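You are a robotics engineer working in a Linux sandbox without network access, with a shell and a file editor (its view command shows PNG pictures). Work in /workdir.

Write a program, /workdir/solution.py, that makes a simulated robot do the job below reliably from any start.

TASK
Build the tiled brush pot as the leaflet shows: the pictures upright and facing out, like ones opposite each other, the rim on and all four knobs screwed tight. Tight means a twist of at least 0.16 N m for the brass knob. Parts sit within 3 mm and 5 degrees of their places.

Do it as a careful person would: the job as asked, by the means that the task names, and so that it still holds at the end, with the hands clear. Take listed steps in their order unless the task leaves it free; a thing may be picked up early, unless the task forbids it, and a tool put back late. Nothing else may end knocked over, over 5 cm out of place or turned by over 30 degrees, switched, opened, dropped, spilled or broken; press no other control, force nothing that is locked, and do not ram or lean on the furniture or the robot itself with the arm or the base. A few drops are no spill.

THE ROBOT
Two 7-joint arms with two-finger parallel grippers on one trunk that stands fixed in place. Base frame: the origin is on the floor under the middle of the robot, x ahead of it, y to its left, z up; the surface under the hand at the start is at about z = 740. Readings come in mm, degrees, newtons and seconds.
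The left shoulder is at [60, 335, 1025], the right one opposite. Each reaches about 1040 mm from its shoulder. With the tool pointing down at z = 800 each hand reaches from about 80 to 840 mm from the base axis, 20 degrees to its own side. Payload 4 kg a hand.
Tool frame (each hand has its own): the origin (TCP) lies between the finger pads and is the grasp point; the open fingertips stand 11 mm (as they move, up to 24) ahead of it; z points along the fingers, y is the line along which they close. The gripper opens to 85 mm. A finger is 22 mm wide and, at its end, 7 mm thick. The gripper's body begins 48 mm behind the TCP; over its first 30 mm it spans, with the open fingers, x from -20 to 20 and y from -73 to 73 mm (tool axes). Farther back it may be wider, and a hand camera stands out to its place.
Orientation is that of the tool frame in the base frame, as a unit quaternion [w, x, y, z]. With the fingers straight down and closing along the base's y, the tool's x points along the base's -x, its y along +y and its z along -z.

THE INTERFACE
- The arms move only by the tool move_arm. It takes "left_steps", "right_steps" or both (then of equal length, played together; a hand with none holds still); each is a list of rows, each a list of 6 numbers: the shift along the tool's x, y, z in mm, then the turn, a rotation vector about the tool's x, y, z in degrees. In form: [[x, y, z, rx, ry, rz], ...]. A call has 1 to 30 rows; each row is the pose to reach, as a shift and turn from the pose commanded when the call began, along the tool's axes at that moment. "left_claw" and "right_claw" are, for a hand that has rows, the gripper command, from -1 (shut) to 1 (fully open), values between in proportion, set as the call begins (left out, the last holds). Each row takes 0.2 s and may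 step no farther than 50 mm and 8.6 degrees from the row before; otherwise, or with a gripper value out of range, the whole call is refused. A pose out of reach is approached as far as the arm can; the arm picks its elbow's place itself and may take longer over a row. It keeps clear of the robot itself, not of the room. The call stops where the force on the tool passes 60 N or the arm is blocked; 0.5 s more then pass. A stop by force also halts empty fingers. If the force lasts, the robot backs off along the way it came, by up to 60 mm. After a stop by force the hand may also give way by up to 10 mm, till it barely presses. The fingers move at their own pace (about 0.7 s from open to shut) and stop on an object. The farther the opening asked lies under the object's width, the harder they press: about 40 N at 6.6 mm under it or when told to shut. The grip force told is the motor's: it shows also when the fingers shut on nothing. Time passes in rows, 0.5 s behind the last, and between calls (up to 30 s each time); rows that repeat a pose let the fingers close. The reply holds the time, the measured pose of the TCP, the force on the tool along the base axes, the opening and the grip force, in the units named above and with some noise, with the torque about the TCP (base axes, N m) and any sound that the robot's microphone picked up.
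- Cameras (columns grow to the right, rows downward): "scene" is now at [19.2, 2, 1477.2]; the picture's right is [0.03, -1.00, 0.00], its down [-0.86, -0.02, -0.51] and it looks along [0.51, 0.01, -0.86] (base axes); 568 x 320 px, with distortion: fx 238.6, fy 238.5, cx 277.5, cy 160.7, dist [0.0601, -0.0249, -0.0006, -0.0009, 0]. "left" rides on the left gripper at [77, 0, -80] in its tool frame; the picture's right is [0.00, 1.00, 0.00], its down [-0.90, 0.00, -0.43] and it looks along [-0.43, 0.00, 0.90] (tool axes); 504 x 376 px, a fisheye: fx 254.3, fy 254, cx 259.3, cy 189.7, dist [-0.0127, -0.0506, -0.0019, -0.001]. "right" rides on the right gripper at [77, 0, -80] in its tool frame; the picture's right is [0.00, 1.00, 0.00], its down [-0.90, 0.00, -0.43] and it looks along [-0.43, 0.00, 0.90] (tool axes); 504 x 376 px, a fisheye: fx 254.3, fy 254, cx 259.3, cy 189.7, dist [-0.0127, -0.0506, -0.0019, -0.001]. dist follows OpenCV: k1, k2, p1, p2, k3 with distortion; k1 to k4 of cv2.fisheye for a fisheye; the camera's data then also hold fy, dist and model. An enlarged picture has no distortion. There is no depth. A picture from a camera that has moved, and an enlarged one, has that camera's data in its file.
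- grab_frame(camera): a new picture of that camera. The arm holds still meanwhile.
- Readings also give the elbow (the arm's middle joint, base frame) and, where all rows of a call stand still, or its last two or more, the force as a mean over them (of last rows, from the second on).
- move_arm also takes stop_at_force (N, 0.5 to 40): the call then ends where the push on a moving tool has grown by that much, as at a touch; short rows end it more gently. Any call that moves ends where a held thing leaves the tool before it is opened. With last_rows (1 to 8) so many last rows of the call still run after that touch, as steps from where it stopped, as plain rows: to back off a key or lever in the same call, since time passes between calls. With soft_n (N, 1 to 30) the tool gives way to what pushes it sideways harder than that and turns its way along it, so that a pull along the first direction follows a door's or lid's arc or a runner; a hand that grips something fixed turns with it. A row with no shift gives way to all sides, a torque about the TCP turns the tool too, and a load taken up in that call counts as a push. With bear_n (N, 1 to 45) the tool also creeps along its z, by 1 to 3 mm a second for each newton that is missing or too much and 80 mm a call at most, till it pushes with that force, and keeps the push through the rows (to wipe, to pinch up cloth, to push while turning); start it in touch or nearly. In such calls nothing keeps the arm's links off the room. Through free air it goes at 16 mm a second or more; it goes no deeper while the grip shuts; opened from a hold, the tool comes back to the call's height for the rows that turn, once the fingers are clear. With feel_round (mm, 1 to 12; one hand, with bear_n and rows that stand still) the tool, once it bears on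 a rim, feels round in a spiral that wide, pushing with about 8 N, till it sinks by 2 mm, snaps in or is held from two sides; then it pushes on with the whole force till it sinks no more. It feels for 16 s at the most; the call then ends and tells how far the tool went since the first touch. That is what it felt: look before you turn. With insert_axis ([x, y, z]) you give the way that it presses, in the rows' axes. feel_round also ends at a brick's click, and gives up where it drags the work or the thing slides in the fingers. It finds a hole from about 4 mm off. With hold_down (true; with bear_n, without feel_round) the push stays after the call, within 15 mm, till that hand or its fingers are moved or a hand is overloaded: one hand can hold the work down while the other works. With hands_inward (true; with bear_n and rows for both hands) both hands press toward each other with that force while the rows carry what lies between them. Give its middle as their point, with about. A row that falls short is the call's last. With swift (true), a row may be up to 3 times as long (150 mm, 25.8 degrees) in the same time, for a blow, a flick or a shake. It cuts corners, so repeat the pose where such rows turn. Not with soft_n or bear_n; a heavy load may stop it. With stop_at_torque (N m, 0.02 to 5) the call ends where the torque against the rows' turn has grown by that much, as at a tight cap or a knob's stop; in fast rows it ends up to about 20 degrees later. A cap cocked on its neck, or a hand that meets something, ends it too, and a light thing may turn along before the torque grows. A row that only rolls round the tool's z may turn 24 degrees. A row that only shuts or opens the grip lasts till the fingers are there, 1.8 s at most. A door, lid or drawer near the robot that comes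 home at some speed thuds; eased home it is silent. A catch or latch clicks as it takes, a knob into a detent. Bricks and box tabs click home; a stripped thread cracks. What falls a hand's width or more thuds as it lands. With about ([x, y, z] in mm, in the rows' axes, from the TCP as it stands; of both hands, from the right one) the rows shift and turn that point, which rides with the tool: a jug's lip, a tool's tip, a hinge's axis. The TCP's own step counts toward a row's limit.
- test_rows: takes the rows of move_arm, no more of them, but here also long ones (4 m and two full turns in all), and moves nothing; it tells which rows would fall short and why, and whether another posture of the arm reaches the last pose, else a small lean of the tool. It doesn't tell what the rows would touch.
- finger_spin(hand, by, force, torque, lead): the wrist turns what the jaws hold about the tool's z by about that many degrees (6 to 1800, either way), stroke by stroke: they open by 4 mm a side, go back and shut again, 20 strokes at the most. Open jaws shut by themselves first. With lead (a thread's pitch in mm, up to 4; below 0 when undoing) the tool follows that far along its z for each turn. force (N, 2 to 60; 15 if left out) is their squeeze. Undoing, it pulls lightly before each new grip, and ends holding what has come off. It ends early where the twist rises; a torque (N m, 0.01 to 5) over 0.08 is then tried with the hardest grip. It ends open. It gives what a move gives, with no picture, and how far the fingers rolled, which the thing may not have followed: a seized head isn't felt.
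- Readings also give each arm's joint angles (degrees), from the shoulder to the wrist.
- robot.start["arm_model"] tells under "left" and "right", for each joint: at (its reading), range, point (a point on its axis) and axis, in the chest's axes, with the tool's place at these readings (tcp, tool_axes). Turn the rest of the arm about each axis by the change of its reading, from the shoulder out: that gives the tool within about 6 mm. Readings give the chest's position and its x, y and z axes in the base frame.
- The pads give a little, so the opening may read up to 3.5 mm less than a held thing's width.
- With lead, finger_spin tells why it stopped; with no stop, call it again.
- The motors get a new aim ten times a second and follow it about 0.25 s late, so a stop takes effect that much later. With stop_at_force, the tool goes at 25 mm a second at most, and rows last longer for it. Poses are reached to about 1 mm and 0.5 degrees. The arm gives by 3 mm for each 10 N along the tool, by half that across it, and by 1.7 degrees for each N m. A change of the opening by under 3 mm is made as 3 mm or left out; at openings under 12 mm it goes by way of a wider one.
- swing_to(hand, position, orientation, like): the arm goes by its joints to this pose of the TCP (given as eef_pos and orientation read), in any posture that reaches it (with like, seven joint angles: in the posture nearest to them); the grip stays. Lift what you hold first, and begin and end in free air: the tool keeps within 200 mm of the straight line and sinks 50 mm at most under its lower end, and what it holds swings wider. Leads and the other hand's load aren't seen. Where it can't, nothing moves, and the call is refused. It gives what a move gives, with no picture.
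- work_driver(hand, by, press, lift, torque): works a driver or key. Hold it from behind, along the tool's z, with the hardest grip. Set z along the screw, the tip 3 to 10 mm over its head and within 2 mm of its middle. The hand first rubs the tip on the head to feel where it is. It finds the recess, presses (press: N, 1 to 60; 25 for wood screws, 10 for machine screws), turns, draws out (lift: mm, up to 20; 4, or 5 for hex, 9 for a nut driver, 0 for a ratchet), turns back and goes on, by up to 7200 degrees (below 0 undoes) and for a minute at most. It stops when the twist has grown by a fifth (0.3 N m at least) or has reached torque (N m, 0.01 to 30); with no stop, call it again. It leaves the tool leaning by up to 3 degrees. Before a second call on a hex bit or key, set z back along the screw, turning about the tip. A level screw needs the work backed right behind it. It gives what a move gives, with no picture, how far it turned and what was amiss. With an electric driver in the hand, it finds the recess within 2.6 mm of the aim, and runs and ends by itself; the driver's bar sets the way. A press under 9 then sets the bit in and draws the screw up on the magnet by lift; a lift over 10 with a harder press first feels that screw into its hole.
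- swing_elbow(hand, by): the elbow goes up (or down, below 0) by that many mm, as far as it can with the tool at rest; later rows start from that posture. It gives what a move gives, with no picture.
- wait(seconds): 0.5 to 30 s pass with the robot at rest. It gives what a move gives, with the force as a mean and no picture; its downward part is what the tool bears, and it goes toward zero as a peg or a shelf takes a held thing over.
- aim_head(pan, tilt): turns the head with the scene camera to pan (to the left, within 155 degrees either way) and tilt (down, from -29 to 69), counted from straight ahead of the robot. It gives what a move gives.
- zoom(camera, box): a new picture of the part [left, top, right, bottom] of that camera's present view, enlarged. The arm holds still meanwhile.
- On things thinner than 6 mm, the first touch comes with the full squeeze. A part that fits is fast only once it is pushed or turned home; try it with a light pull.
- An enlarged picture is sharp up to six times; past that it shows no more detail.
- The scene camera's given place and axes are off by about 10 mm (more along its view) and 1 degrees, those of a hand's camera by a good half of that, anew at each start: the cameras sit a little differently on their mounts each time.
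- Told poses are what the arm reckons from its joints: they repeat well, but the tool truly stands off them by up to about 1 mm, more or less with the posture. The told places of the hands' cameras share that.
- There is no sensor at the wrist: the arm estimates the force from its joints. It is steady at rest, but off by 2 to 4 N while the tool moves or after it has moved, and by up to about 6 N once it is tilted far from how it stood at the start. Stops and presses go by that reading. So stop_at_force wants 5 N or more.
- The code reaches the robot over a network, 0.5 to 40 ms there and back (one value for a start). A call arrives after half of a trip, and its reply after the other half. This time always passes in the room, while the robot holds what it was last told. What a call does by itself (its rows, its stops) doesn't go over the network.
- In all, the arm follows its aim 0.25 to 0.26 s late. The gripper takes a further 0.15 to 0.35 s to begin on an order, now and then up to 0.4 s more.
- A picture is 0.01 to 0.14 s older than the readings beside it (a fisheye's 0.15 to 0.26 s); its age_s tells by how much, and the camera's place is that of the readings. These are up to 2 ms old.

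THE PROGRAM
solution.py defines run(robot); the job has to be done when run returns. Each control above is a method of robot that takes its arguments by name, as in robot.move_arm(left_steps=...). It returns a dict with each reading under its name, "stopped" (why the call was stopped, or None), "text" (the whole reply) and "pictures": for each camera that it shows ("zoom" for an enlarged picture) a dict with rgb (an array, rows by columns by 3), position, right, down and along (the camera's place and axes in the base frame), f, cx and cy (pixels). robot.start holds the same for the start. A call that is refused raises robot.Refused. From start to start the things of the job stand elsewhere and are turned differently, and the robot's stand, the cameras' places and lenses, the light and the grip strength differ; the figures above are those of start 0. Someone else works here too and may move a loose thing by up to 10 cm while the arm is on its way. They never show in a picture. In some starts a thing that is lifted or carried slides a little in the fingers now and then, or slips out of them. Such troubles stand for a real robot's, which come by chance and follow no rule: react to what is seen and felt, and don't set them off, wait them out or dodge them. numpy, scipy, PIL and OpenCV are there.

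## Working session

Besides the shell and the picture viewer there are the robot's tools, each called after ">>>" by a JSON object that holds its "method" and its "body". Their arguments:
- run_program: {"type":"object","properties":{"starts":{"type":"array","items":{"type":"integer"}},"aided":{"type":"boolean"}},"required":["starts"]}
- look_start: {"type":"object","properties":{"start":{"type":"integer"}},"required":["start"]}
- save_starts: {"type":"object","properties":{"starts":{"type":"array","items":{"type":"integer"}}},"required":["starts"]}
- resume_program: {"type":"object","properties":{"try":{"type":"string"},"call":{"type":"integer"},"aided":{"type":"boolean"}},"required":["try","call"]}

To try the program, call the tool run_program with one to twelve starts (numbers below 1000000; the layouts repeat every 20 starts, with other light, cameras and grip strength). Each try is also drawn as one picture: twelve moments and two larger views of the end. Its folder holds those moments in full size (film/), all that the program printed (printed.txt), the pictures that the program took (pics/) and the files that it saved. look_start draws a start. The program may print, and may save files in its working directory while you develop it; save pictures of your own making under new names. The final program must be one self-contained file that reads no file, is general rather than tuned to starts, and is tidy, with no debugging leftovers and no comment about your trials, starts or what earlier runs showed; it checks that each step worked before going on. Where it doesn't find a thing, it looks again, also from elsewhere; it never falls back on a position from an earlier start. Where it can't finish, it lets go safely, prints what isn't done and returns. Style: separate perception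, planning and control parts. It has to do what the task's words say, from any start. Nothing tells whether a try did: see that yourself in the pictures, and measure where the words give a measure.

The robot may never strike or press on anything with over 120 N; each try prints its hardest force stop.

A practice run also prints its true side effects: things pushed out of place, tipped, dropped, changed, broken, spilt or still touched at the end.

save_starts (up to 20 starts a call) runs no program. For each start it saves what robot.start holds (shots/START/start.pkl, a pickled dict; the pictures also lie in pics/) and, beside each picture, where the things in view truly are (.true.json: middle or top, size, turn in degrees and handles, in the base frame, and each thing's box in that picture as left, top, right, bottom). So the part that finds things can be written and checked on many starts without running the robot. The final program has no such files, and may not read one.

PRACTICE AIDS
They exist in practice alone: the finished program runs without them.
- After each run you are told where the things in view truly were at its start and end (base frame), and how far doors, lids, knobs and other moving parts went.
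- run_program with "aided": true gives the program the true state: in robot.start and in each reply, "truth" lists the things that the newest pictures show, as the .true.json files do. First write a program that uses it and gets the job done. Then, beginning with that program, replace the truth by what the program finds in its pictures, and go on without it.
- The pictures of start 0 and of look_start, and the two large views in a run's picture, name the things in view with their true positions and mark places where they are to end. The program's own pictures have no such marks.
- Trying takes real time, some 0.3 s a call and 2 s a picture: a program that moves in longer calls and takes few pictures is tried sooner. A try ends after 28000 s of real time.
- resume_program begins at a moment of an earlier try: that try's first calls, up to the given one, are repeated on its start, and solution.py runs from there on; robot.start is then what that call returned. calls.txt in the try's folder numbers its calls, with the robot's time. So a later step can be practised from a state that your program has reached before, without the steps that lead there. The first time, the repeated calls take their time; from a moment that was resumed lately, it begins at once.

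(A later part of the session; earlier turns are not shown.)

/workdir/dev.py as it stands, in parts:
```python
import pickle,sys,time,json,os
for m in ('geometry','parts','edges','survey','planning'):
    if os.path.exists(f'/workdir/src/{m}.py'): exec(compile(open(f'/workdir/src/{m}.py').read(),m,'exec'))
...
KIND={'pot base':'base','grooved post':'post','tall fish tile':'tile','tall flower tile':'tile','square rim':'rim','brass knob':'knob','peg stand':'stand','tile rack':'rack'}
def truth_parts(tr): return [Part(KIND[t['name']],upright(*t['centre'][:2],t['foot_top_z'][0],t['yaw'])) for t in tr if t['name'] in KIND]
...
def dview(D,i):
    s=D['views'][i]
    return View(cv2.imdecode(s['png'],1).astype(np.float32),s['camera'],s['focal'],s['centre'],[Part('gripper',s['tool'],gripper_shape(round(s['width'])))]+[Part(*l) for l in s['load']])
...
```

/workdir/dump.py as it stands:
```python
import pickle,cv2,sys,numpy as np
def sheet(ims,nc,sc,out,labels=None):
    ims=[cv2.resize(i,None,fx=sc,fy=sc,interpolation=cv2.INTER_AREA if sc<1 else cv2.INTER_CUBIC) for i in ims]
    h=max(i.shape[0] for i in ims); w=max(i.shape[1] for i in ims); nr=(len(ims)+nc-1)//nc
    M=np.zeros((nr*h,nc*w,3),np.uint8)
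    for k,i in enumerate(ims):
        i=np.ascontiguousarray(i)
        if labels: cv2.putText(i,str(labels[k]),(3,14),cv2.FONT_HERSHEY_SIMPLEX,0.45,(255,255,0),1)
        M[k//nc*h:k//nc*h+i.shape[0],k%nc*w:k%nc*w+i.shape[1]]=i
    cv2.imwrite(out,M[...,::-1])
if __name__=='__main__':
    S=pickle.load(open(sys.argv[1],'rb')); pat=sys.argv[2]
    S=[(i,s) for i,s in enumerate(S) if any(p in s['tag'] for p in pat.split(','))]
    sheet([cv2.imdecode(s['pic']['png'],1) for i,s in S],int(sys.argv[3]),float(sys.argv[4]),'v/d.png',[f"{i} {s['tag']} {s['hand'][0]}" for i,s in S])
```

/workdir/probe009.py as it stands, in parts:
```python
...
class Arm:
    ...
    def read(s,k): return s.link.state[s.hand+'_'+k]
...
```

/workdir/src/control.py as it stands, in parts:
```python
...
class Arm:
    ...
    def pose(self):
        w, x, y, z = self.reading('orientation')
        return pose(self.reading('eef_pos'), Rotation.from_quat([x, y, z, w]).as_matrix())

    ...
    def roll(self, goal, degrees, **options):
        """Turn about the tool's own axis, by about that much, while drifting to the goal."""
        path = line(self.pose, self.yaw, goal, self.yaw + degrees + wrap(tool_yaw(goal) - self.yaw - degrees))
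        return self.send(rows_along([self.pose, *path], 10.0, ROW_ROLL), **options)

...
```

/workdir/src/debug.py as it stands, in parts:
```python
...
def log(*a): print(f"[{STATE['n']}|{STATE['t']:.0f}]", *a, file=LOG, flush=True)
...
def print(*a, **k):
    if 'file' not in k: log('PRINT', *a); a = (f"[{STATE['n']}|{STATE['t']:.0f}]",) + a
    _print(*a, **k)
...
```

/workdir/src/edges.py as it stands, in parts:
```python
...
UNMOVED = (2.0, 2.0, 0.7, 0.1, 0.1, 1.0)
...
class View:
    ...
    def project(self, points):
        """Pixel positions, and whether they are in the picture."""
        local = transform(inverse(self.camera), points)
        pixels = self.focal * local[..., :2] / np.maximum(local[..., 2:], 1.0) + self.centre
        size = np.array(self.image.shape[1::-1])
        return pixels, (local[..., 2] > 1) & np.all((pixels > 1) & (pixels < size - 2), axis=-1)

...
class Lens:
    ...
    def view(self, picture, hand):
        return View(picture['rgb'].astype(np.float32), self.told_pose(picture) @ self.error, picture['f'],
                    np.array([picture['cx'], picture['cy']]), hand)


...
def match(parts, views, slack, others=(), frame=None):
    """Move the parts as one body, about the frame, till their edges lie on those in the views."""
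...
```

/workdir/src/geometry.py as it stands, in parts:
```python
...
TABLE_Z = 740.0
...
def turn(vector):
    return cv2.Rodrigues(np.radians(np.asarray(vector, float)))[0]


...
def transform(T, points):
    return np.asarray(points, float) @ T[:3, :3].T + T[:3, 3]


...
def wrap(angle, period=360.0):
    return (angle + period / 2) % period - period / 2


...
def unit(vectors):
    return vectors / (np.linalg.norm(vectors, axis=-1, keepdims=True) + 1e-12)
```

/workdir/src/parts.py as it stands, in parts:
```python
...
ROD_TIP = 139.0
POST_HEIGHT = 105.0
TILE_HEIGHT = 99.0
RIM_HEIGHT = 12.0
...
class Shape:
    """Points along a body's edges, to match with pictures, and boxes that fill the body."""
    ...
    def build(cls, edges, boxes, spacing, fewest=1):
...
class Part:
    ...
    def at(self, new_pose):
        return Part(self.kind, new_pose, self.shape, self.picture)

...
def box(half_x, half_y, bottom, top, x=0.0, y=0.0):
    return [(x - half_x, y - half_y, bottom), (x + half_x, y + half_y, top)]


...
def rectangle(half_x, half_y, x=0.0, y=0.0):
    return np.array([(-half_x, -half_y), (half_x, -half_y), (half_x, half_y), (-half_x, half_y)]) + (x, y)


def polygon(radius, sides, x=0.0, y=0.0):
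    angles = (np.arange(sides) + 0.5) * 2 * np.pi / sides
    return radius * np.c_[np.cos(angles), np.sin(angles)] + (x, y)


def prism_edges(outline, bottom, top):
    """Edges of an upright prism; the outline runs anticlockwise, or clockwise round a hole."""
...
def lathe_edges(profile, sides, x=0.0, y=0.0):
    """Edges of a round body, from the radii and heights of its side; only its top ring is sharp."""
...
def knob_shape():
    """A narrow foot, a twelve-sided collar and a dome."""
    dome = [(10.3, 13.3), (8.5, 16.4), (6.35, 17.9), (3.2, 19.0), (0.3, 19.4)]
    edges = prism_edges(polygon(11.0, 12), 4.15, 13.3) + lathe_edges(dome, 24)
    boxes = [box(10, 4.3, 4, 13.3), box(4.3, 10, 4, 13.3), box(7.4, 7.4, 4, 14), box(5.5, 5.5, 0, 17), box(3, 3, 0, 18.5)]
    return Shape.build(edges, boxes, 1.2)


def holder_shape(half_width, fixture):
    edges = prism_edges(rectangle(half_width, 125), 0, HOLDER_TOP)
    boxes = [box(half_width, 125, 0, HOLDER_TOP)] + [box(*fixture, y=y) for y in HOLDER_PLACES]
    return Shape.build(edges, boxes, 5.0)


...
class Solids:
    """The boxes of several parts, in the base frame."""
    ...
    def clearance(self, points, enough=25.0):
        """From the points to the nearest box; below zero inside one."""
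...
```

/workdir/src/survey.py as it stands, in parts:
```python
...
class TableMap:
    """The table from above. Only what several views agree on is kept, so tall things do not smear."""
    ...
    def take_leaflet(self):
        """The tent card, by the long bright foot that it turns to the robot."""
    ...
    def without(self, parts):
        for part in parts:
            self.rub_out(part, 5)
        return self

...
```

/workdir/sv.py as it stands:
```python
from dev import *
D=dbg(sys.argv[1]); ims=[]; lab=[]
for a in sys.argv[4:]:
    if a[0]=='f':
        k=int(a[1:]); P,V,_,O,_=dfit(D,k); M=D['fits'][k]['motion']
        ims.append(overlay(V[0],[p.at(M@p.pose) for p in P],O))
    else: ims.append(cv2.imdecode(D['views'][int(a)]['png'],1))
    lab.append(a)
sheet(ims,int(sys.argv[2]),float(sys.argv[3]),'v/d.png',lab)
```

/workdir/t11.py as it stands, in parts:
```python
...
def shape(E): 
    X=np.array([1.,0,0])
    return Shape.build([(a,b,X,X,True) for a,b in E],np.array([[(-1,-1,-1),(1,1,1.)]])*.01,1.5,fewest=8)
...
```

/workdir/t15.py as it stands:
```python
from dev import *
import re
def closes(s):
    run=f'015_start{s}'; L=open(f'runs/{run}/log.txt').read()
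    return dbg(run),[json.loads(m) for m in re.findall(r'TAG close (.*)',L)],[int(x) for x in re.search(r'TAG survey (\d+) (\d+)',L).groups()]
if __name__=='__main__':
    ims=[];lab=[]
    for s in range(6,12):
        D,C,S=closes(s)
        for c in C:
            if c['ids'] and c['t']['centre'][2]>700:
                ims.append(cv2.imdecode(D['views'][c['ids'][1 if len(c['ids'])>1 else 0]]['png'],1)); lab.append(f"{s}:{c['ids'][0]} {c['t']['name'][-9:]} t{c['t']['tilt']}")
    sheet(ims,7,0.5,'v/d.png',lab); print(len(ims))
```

View /workdir/v/d.png

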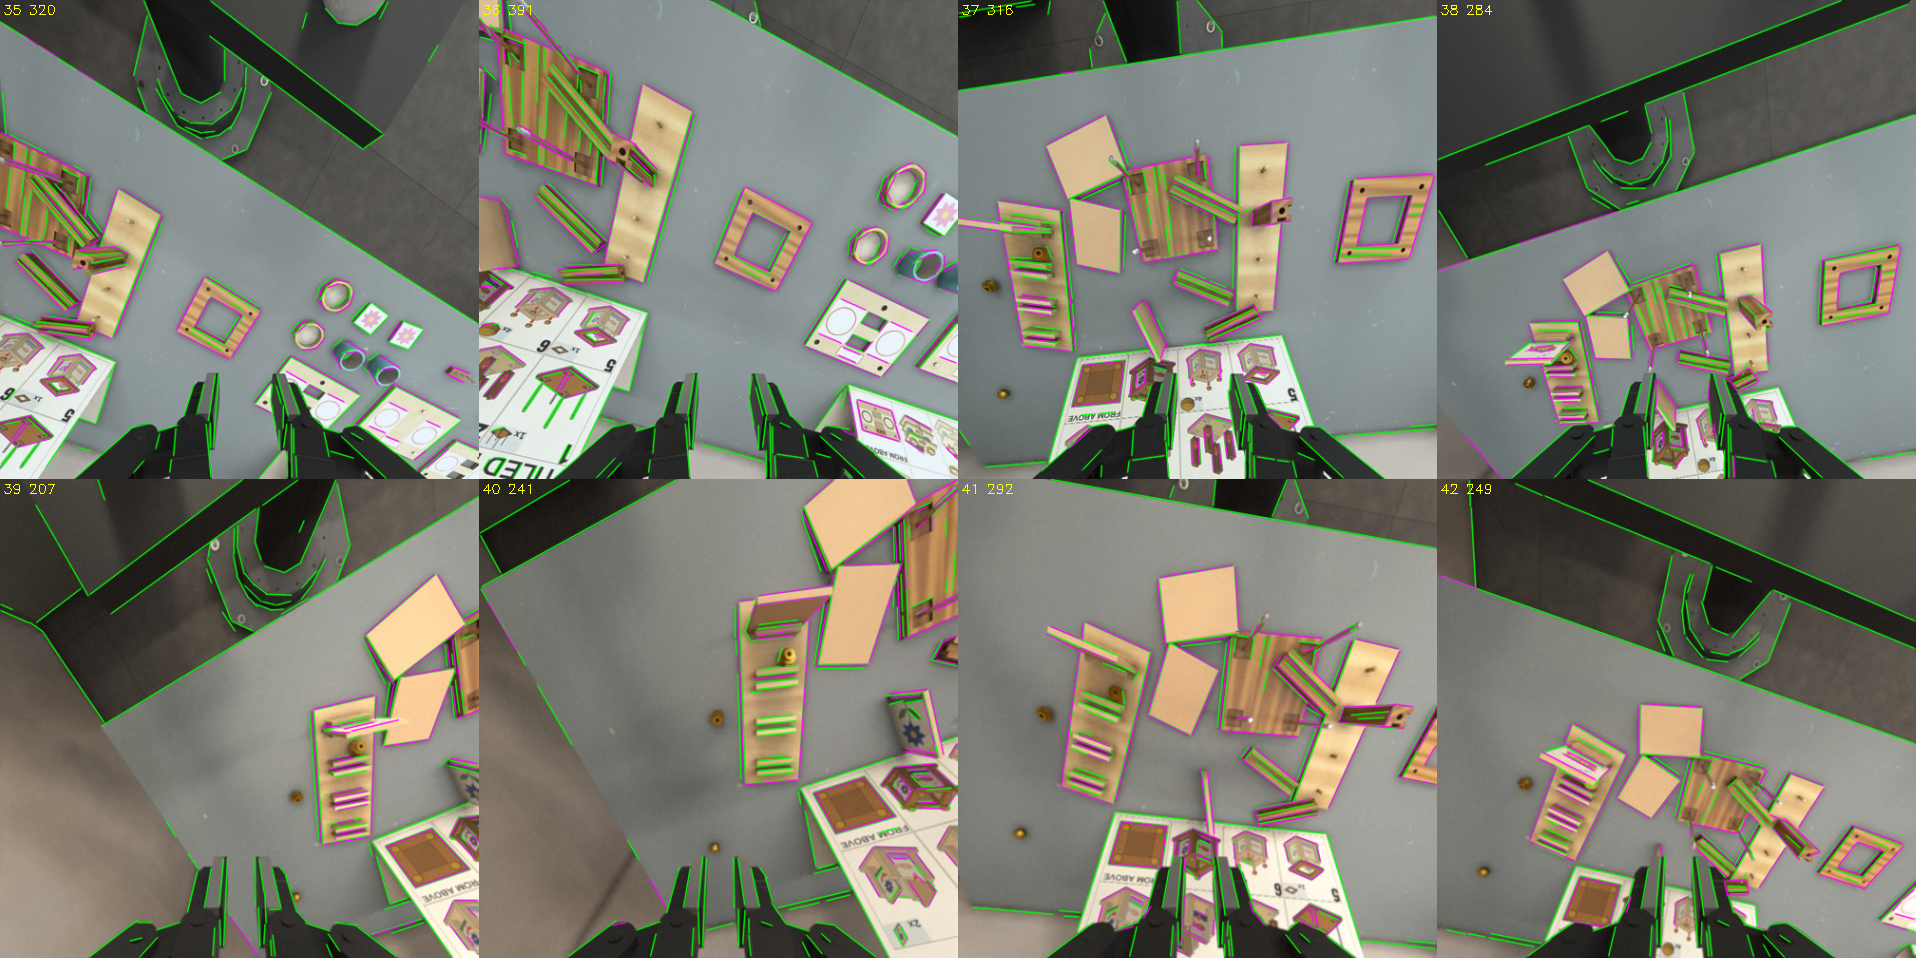

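View /workdir/v/e.png

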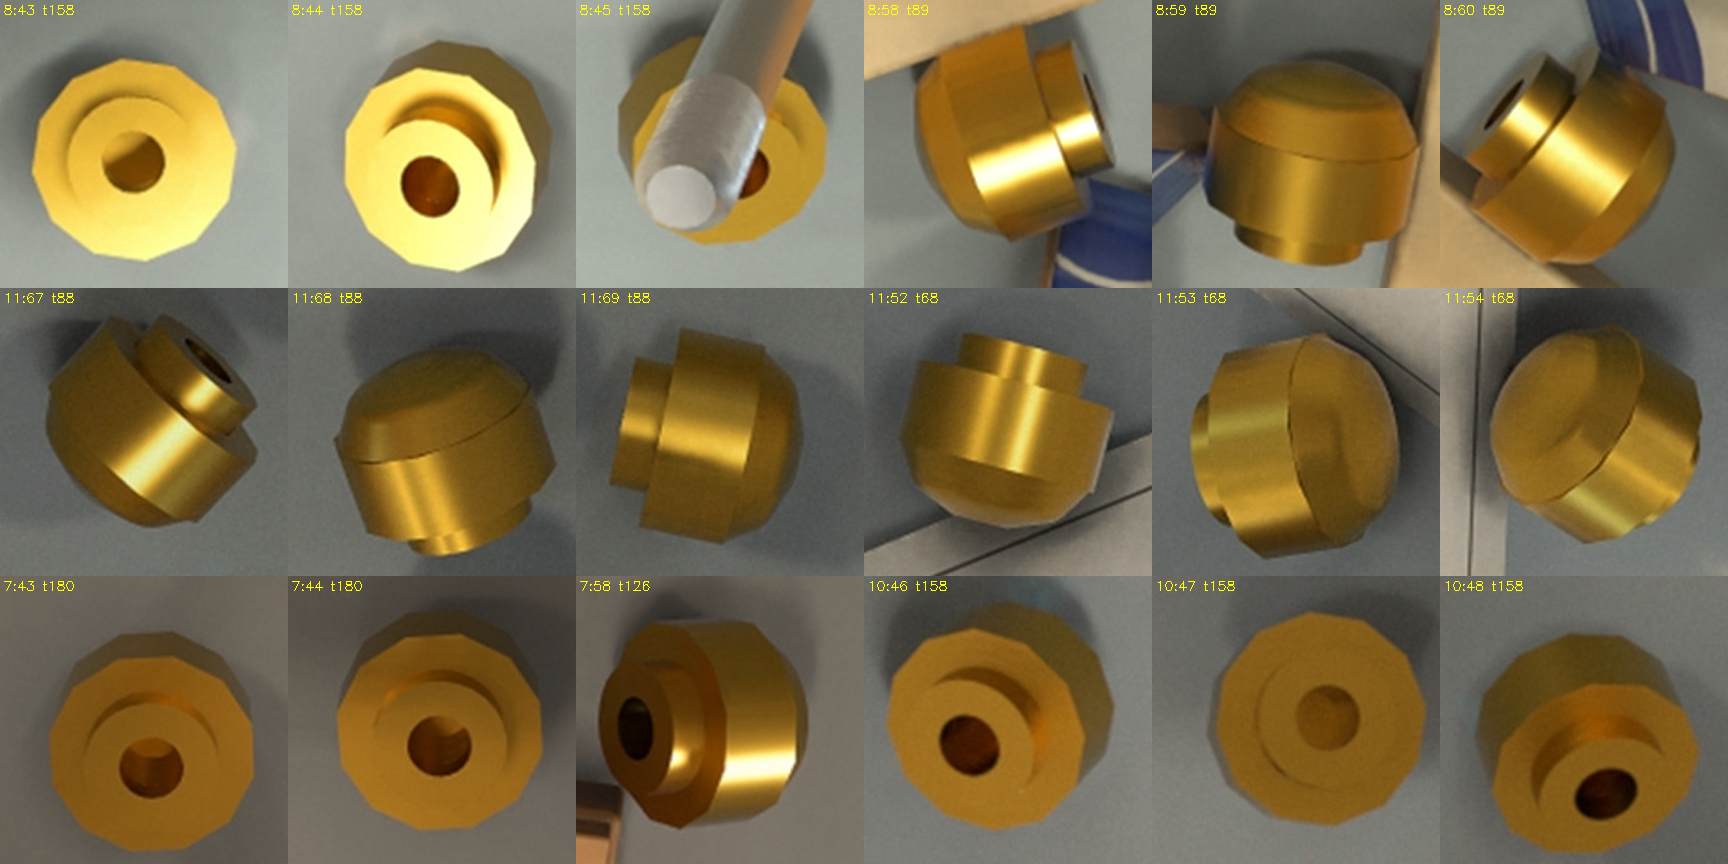

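```bash
cd /workdir; python - <<'E'
import re
p=open('src/parts.py').read()
p=p.replace('''    edges = prism_edges(polygon(11.0, 12), 4.15, 13.3) + lathe_edges(dome, 24)
    boxes = [box(10, 4.3, 4, 13.3), box(4.3, 10, 4, 13.3), box(7.4, 7.4, 4, 14), box(5.5, 5.5, 0, 17), box(3, 3, 0, 18.5)]
    return Shape.build(edges, boxes, 1.2)
''','''    edges = prism_edges(polygon(11.0, 12), 4.15, 13.3) + lathe_edges(dome, 24)
    underside = prism_edges(polygon(7.0, 24), 0, 4.15) + prism_edges(polygon(3.3, 16)[::-1], 0, 1)
    edges += [edge for edge in underside if edge[0][2] == 0]
    boxes = [box(10, 4.3, 4.2, 13.3), box(4.3, 10, 4.2, 13.3), box(7.4, 7.4, 4.2, 14), box(5, 5, 0, 17), box(3, 3, 0, 18.5)]
    return Shape.build(edges, boxes, 1.2)
''')
p=p.replace('''def holder_shape(''','''def plain_shape(half_x, half_y, height, spacing):
    return Shape.build(prism_edges(rectangle(half_x, half_y), 0, height), [box(half_x, half_y, 0, height)], spacing, 2)


def holder_shape(''')
open('src/parts.py','w').write(p)
E
cat > src/strays.py <<'E'


# ======================================================================================
# Perception, 3: finding parts that have fallen, however they lie
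# ======================================================================================

ANY_POSE = (3.0, 3.0, 3.0, 3.0, 3.0, 3.0)
NEARLY = (1.0, 1.0, 1.0, 1.0, 1.0, 1.0)
SIZES = {'post': (24.0, 24.0, POST_HEIGHT), 'tile': (74.5, 7.0, TILE_HEIGHT - 0.5), 'rim': (120.0, 120.0, RIM_HEIGHT)}
DIRECTIONS = 12


class Sketch:
    """The straight lines in a view, and how near each pixel is to one of each direction."""

    def __init__(self, view):
        self.view = view
        tones = np.log(cv2.GaussianBlur(view.image, (0, 0), 0.8) + 15)
        layers = (100 * tones.mean(2) - 280, 120 * (tones[..., 0] - tones[..., 2]) + 100)
        found = [cv2.createLineSegmentDetector().detect(np.clip(layer, 0, 255).astype(np.uint8))[0] for layer in layers]
        lines = np.concatenate([np.zeros((0, 2, 2))] + [np.reshape(some, (-1, 2, 2)) for some in found if some is not None])
        spans = lines[:, 1] - lines[:, 0]
        self.nearness = np.zeros((DIRECTIONS, *view.image.shape[:2]), np.float32)
        for direction in range(DIRECTIONS):
            canvas = np.ones(view.image.shape[:2], np.uint8)
            alike = np.abs(wrap(self.direction(spans) - direction, DIRECTIONS)) < 1
            cv2.polylines(canvas, list(np.rint(lines[alike]).astype(np.int32)), False, 0)
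            self.nearness[direction] = np.exp(-0.5 * (cv2.distanceTransform(canvas, cv2.DIST_L2, 3) / 2.5) ** 2)
        long = lines[np.linalg.norm(spans, axis=1) > 25]
        self.rays = np.dstack([(long - view.centre) / view.focal, np.ones((len(long), 2))]) @ view.camera[:3, :3].T

    @staticmethod
    def direction(spans):
        return np.arctan2(spans[..., 1], spans[..., 0]) * DIRECTIONS / np.pi

    def evidence(self, points, tangents):
        """For an edge through each point: above zero if a line is there, below if none is, zero outside the picture."""
        pixels, inside = self.view.project(points)
        directions = np.rint(self.direction(self.view.project(points + tangents)[0] - pixels)).astype(int) % DIRECTIONS
        columns, rows = np.moveaxis(np.rint(pixels * inside[..., None]).astype(int), -1, 0)
        return (self.nearness[directions, rows, columns] - 0.3) * inside

    def crossings(self, other):
        """Both ends of every line in space that a line here and a line in the other view could show."""
        planes = np.cross(other.rays[:, 0], other.rays[:, 1])
        depths = (planes @ (other.view.eye - self.view.eye))[:, None] / (np.einsum('aek,bk->abe', self.rays, planes) + 1e-9)
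        ends = self.view.eye + depths[..., None] * self.rays[:, None]
        sights = unit(ends.mean(2) - other.view.eye)
        spread = np.einsum('bk,bk->b', *unit(other.rays).swapaxes(0, 1))
        between = np.all(np.einsum('abk,bek->abe', sights, unit(other.rays)) > spread[:, None], axis=2)
        length = np.linalg.norm(ends[:, :, 1] - ends[:, :, 0], axis=2)
        heights = ends[..., 2] - TABLE_Z
        fits = between & (length > 30) & (length < 130) & np.all((heights > -4) & (heights < 230), axis=2)
        return np.nonzero(fits)[0], ends[fits]


def unexplained_edges(sketches, known):
    """Both ends of the straight edges in space that several views show and that belong to nothing known."""
    solids, edges = Solids(known), []
    for sketch in sketches:
        lines, ends = map(np.concatenate, zip(*(sketch.crossings(other) for other in sketches if other is not sketch)))
        spans = ends[:, 1:] - ends[:, :1]
        points = ends[:, :1] + np.linspace(0.1, 0.9, 6)[:, None] * spans
        scores = sum(other.evidence(points, unit(spans)).mean(1) for other in sketches)
        for line in np.unique(lines):
            best = np.argmax(np.where(lines == line, scores, -np.inf))
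            middle = ends[best].mean(0)
            if scores[best] > 1.2 and middle[2] > TABLE_Z + 1.5 and max(solids.clearance(point[None]) for point in points[best]) > 3:
                edges.append((scores[best], ends[best]))
    return [ends for _, ends in sorted(edges, key=lambda edge: -edge[0])[:120]]


def boxes_on(edge, size):
    """Poses of a box that has a corner at an end of the edge and one of its own long edges along it."""
    poses = []
    for (start, end), axis in itertools.product((edge, edge[::-1]), {size.index(length) for length in size if length > 70}):
        along = unit(end - start)
        across = unit(np.cross(along, (0.31, 0.52, 0.8)))
        frame = np.roll(np.column_stack([along, across, np.cross(along, across)]), axis, axis=1)
        poses += [pose(start, turn(along * roll) @ frame) @ pose((size[0] / 2, size[1] / 2, 0)) for roll in range(0, 360, 8)]
    return poses


def guess_boxes(kind, views, known):
    """Box-like parts that the views suggest, the likeliest first, each with a plain shape."""
    size = SIZES[kind]
    coarse, fine = (plain_shape(size[0] / 2, size[1] / 2, size[2], spacing) for spacing in (20.0, 4.0))
    sketches = [Sketch(view) for view in views]
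    poses = np.reshape([boxes_on(edge, size) for edge in unexplained_edges(sketches, known)], (-1, 4, 4))
    points = np.einsum('nij,pj->npi', poses[:, :3, :3], coarse.points) + poses[:, None, :3, 3]
    lowest = points[..., 2].min(1)
    possible = (lowest > TABLE_Z - 5) & (lowest < TABLE_Z + ROD_TIP)
    poses, points = poses[possible], points[possible]
    tangents = np.einsum('nij,pj->npi', poses[:, :3, :3], coarse.tangents)
    scores = np.zeros(len(poses))
    for sketch in sketches:
        sight = np.einsum('nji,nj->ni', poses[:, :3, :3], sketch.view.eye - poses[:, :3, 3])[:, None] - coarse.points
        facing = (np.einsum('pfk,npk->npf', coarse.faces, sight) > 0).any(2)
        scores += (sketch.evidence(points, tangents) * facing).mean(1)
    solids, guesses = Solids(known), []
    for i in np.argsort(-scores)[:400]:
        part = Part(kind, poses[i], fine)
        is_new = all(np.linalg.norm(part.middle - other.middle) > 8 for other in guesses)
        if is_new and len(guesses) < 12 and solids.clearance(points[i]) > -3.5:
            guesses.append(part)
    fits = [(match([part], views, ANY_POSE, known), part) for part in guesses]
    return [(seen.support, part.at(seen.motion @ part.pose)) for seen, part in sorted(fits, key=lambda fit: -fit[0].support)]
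E
sed -i "s/for m in ('geometry','parts','edges','survey','planning')/for m in ('geometry','parts','edges','survey','strays','planning')/" dev.py
cat > t16.py <<'E'
from t15 import *
def scene(s):
    D,C,S=closes(s); V=[dview(D,i) for i in range(*S)]
    T=list({(t['name'],tuple(t['centre'])):t for i in range(*S) for t in D['views'][i]['truth']}.values())
    strays=[c['t'] for c in C]
    known=truth_parts([t for t in T if not any(t['centre']==u['centre'] for u in strays) and t['tilt']<3])
    known=[p.at(match([p],V,UNMOVED).motion@p.pose) if p.kind in('base','stand','rack') else p for p in known]
    known+=list(filter(None,[TableMap(V).without(known).take_leaflet()]))
    return D,C,V,known,T
if __name__=='__main__':
  for s in map(int,sys.argv[1:]):
    D,C,V,known,T=scene(s)
    for kind in ('post','tile','rim'):
        ts=[t for t in T if KIND.get(t['name'])==kind and (t['tilt']>2 or any(c['t']['centre']==t['centre'] for c in C))]
        if not ts: continue
        t0=time.time(); G=guess_boxes(kind,V,known)
        print(s,kind,len(ts),f'{time.time()-t0:.1f}s',' '.join(f"{sc:.2f}:{min((np.linalg.norm(p.middle-t['centre']),i) for i,t in enumerate(ts))[0]:.0f}/{min((np.linalg.norm(p.middle-t['centre']),i) for i,t in enumerate(ts))[1]}" for sc,p in G),flush=True)
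E
(python t16.py 6 7 8 > v/a.txt &  python t16.py 9 10 11 > v/b.txt; wait); cat v/a.txt v/b.txt
```

```text
7 post 3 7.7s 0.50:2/0 0.49:2/0 0.37:6/0 0.34:6/0 0.32:3/0 0.30:7/0 0.29:12/0 0.25:279/2 0.23:18/0 0.19:281/2 0.18:18/0 0.17:10/0
7 tile 4 9.1s 0.59:1/1 0.59:1/1 0.51:2/0 0.48:2/3 0.47:1/0 0.45:1/0 0.41:72/3 0.40:3/3 0.38:7/1 0.37:7/2 0.33:4/2 0.24:12/3
8 post 1 6.9s 0.71:2/0 0.70:2/0 0.69:0/0 0.68:2/0 0.61:134/0 0.60:3/0 0.56:135/0 0.54:14/0 0.49:142/0 0.46:38/0 0.41:136/0 0.40:146/0
8 tile 2 7.5s 0.58:102/0 0.53:1/1 0.51:1/1 0.49:2/1 0.43:10/1 0.40:99/0 0.34:383/1 0.34:150/0 0.34:3/0 0.30:82/0 0.23:16/1 0.22:28/1
9 post 2 5.6s 0.68:2/0 0.67:4/0 0.63:2/0 0.62:0/0 0.62:2/0 0.56:138/0 0.50:19/0 0.48:6/0 0.47:15/0 0.45:234/1 0.44:13/0 0.38:247/0
9 tile 2 7.3s 0.38:239/1 0.35:226/1 0.35:246/1 0.35:222/1 0.35:226/1 0.33:226/1 0.31:239/1 0.27:244/1 0.26:236/1 0.24:217/1 0.24:218/1 0.19:241/1
9 rim 1 8.4s 0.59:1/0 0.58:1/0 0.58:1/0 0.57:1/0 0.48:2/0 0.46:3/0 0.36:26/0 0.33:11/0 0.29:18/0 0.27:27/0 0.25:16/0 0.25:31/0
10 post 3 7.0s 0.63:3/0 0.62:2/0 0.61:1/0 0.59:1/0 0.42:5/0 0.41:3/1 0.35:8/0 0.32:11/0 0.32:329/0 0.31:18/0 0.27:109/1 0.26:20/0
10 tile 3 7.5s 0.60:2/0 0.57:2/2 0.54:2/2 0.52:2/1 0.49:2/1 0.48:3/2 0.44:211/2 0.41:17/2 0.38:6/2 0.38:209/2 0.29:107/2 0.26:10/1
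11 post 3 4.2s 0.58:3/0 0.48:2/0 0.45:4/0 0.44:4/0 0.42:3/1 0.41:2/1 0.41:2/1 0.33:12/0 0.23:19/0
11 tile 3 6.4s 0.56:2/2 0.55:2/2 0.50:1/0 0.42:5/0 0.41:17/0 0.39:8/0 0.34:8/2 0.32:439/0 0.29:18/0 0.29:446/0 0.27:439/0 0.25:29/0
```

```bash
cd /workdir; cat > t17.py <<'E'
from t16 import *
ims=[];lab=[]
for s,kind in ((9,'tile'),(8,'tile'),(8,'post')):
    D,C,V,known,T=scene(s)
    print(s,[(t['name'][-9:],t['centre'],t['tilt']) for t in T if KIND.get(t['name'])==kind],[p.kind for p in known])
    G=guess_boxes(kind,V,known)
    for i in (2,3,6,7):
        im=V[i].image.astype(np.uint8).copy()
        for (sc,p),col in zip(G[:6],[(255,0,0),(0,255,0),(0,0,255),(255,255,0),(255,0,255),(0,255,255)]):
            for u in V[i].project(transform(p.pose,p.shape.points))[0]: cv2.circle(im,(int(u[0]),int(u[1])),1,col,-1)
        ims.append(im); lab.append(f'{s} {kind} {i}')
sheet(ims,4,0.95,'v/d.png',lab)
E
python t17.py
```

```text
9 [('fish tile', [357.0, -352.0, 743.0], 90), ('ower tile', [493.0, -273.0, 802.0], 0), ('fish tile', [556.0, -277.0, 802.0], 0), ('ower tile', [540.0, -19.0, 792.0], 112)] ['base', 'post', 'tile', 'tile', 'post', 'knob', 'stand', 'rack', 'leaflet']
8 [('fish tile', [610.0, -141.0, 785.0], 27), ('ower tile', [569.0, -136.0, 773.0], 90), ('fish tile', [658.0, -248.0, 802.0], 0), ('ower tile', [720.0, -244.0, 802.0], 0)] ['base', 'post', 'post', 'tile', 'post', 'tile', 'rim', 'knob', 'rack', 'stand', 'leaflet']
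8 [('oved post', [531.0, -24.0, 752.0], 90), ('oved post', [508.0, 111.0, 804.0], 0), ('oved post', [569.0, 105.0, 804.0], 0), ('oved post', [631.0, 100.0, 804.0], 0)] ['base', 'post', 'post', 'tile', 'post', 'tile', 'rim', 'knob', 'rack', 'stand', 'leaflet']
```

View /workdir/v/d.png

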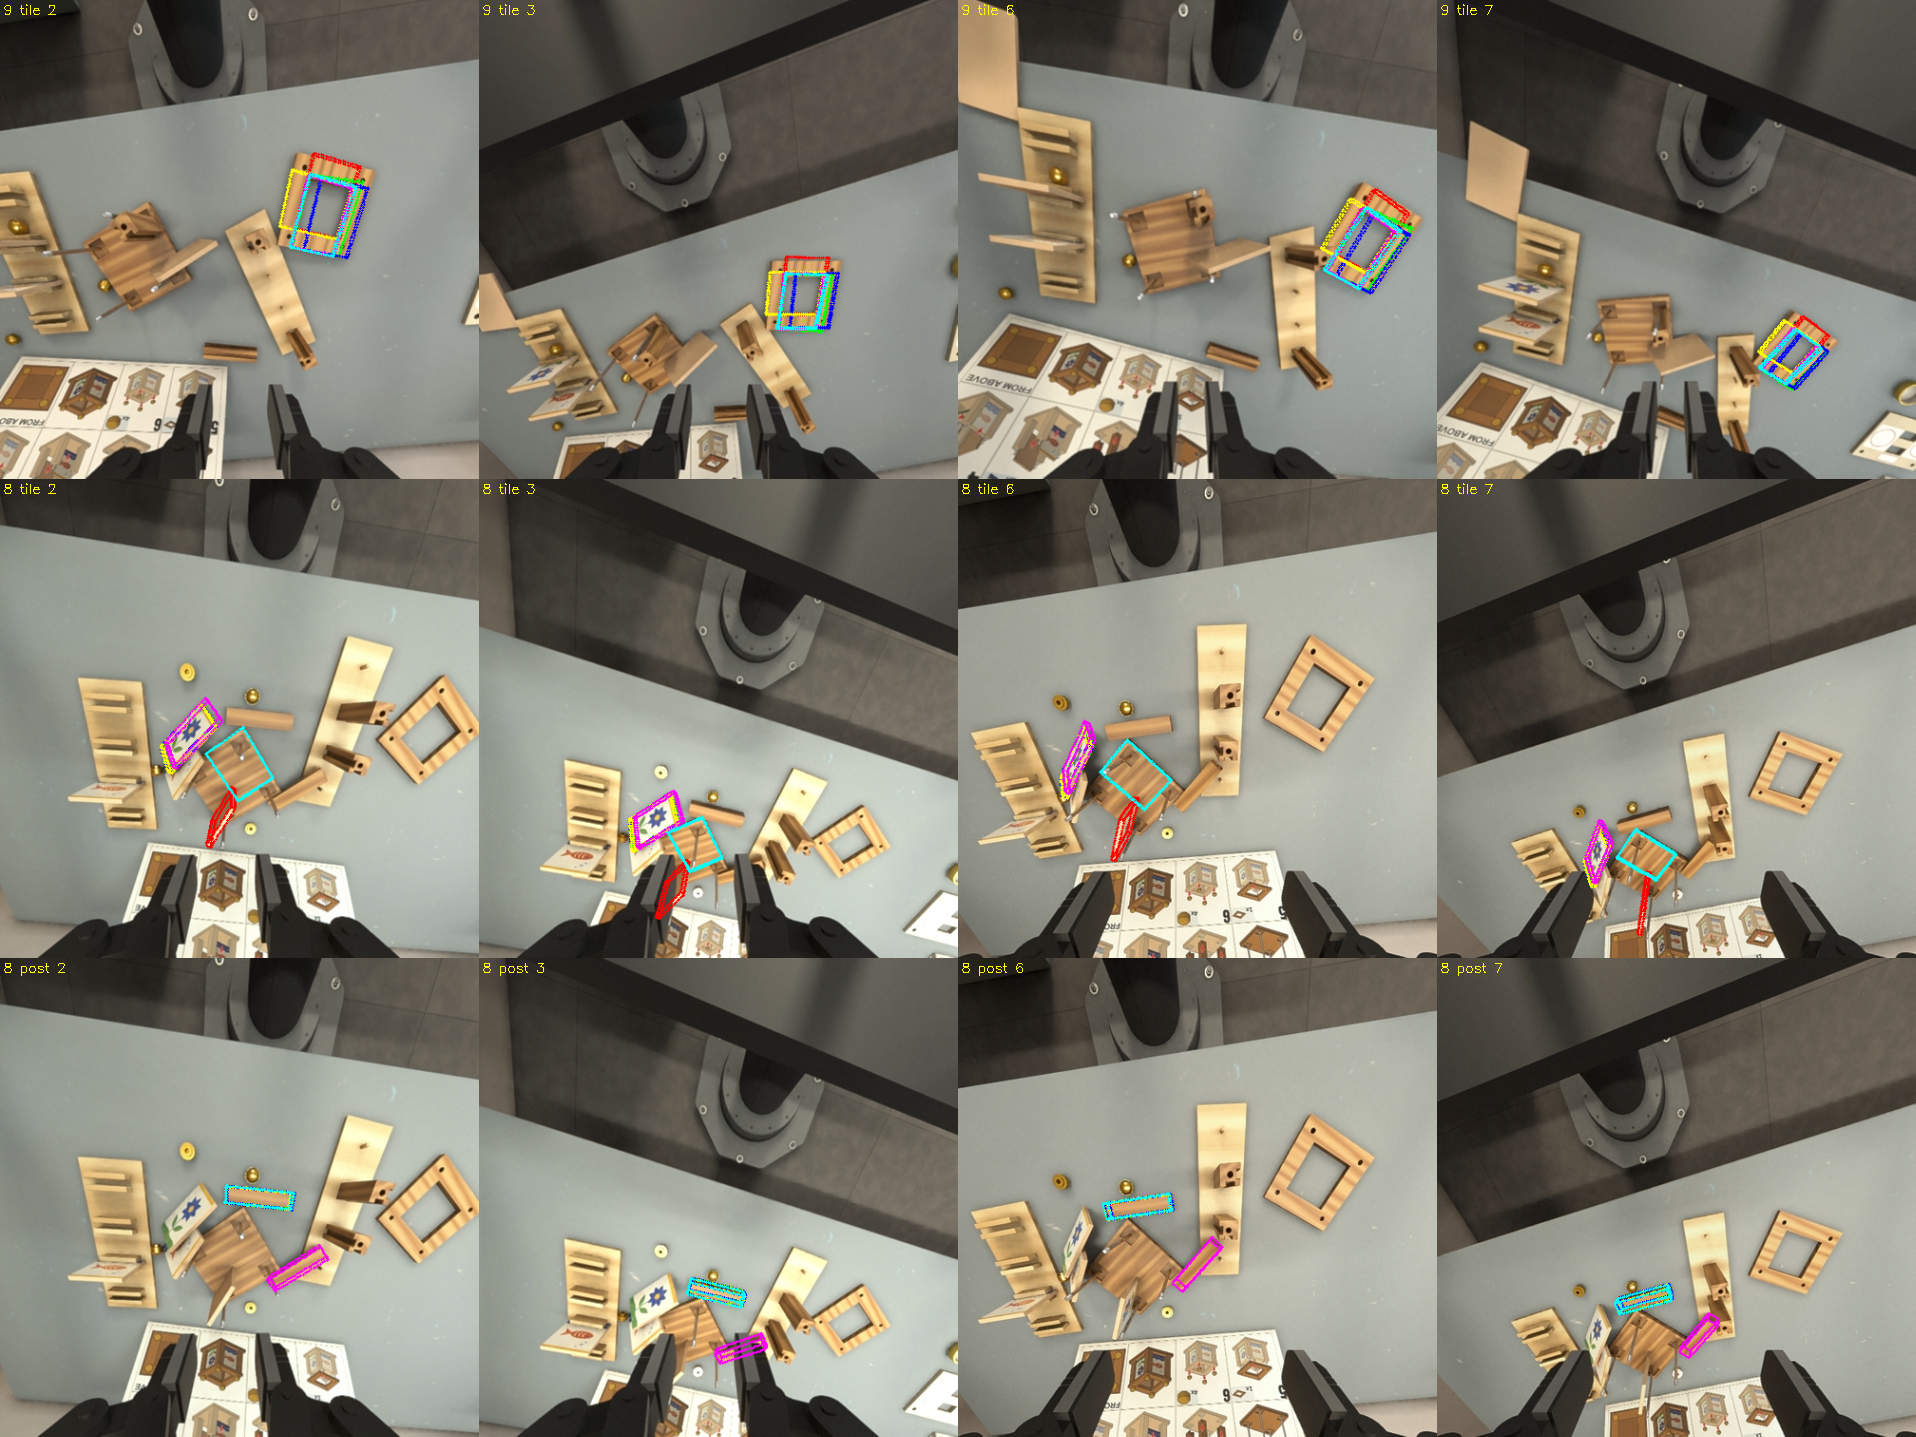

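```bash
cd /workdir; python sv.py 015_start10 3 1.25 61 62 63 67 68 69
```

```text
(no output)
```

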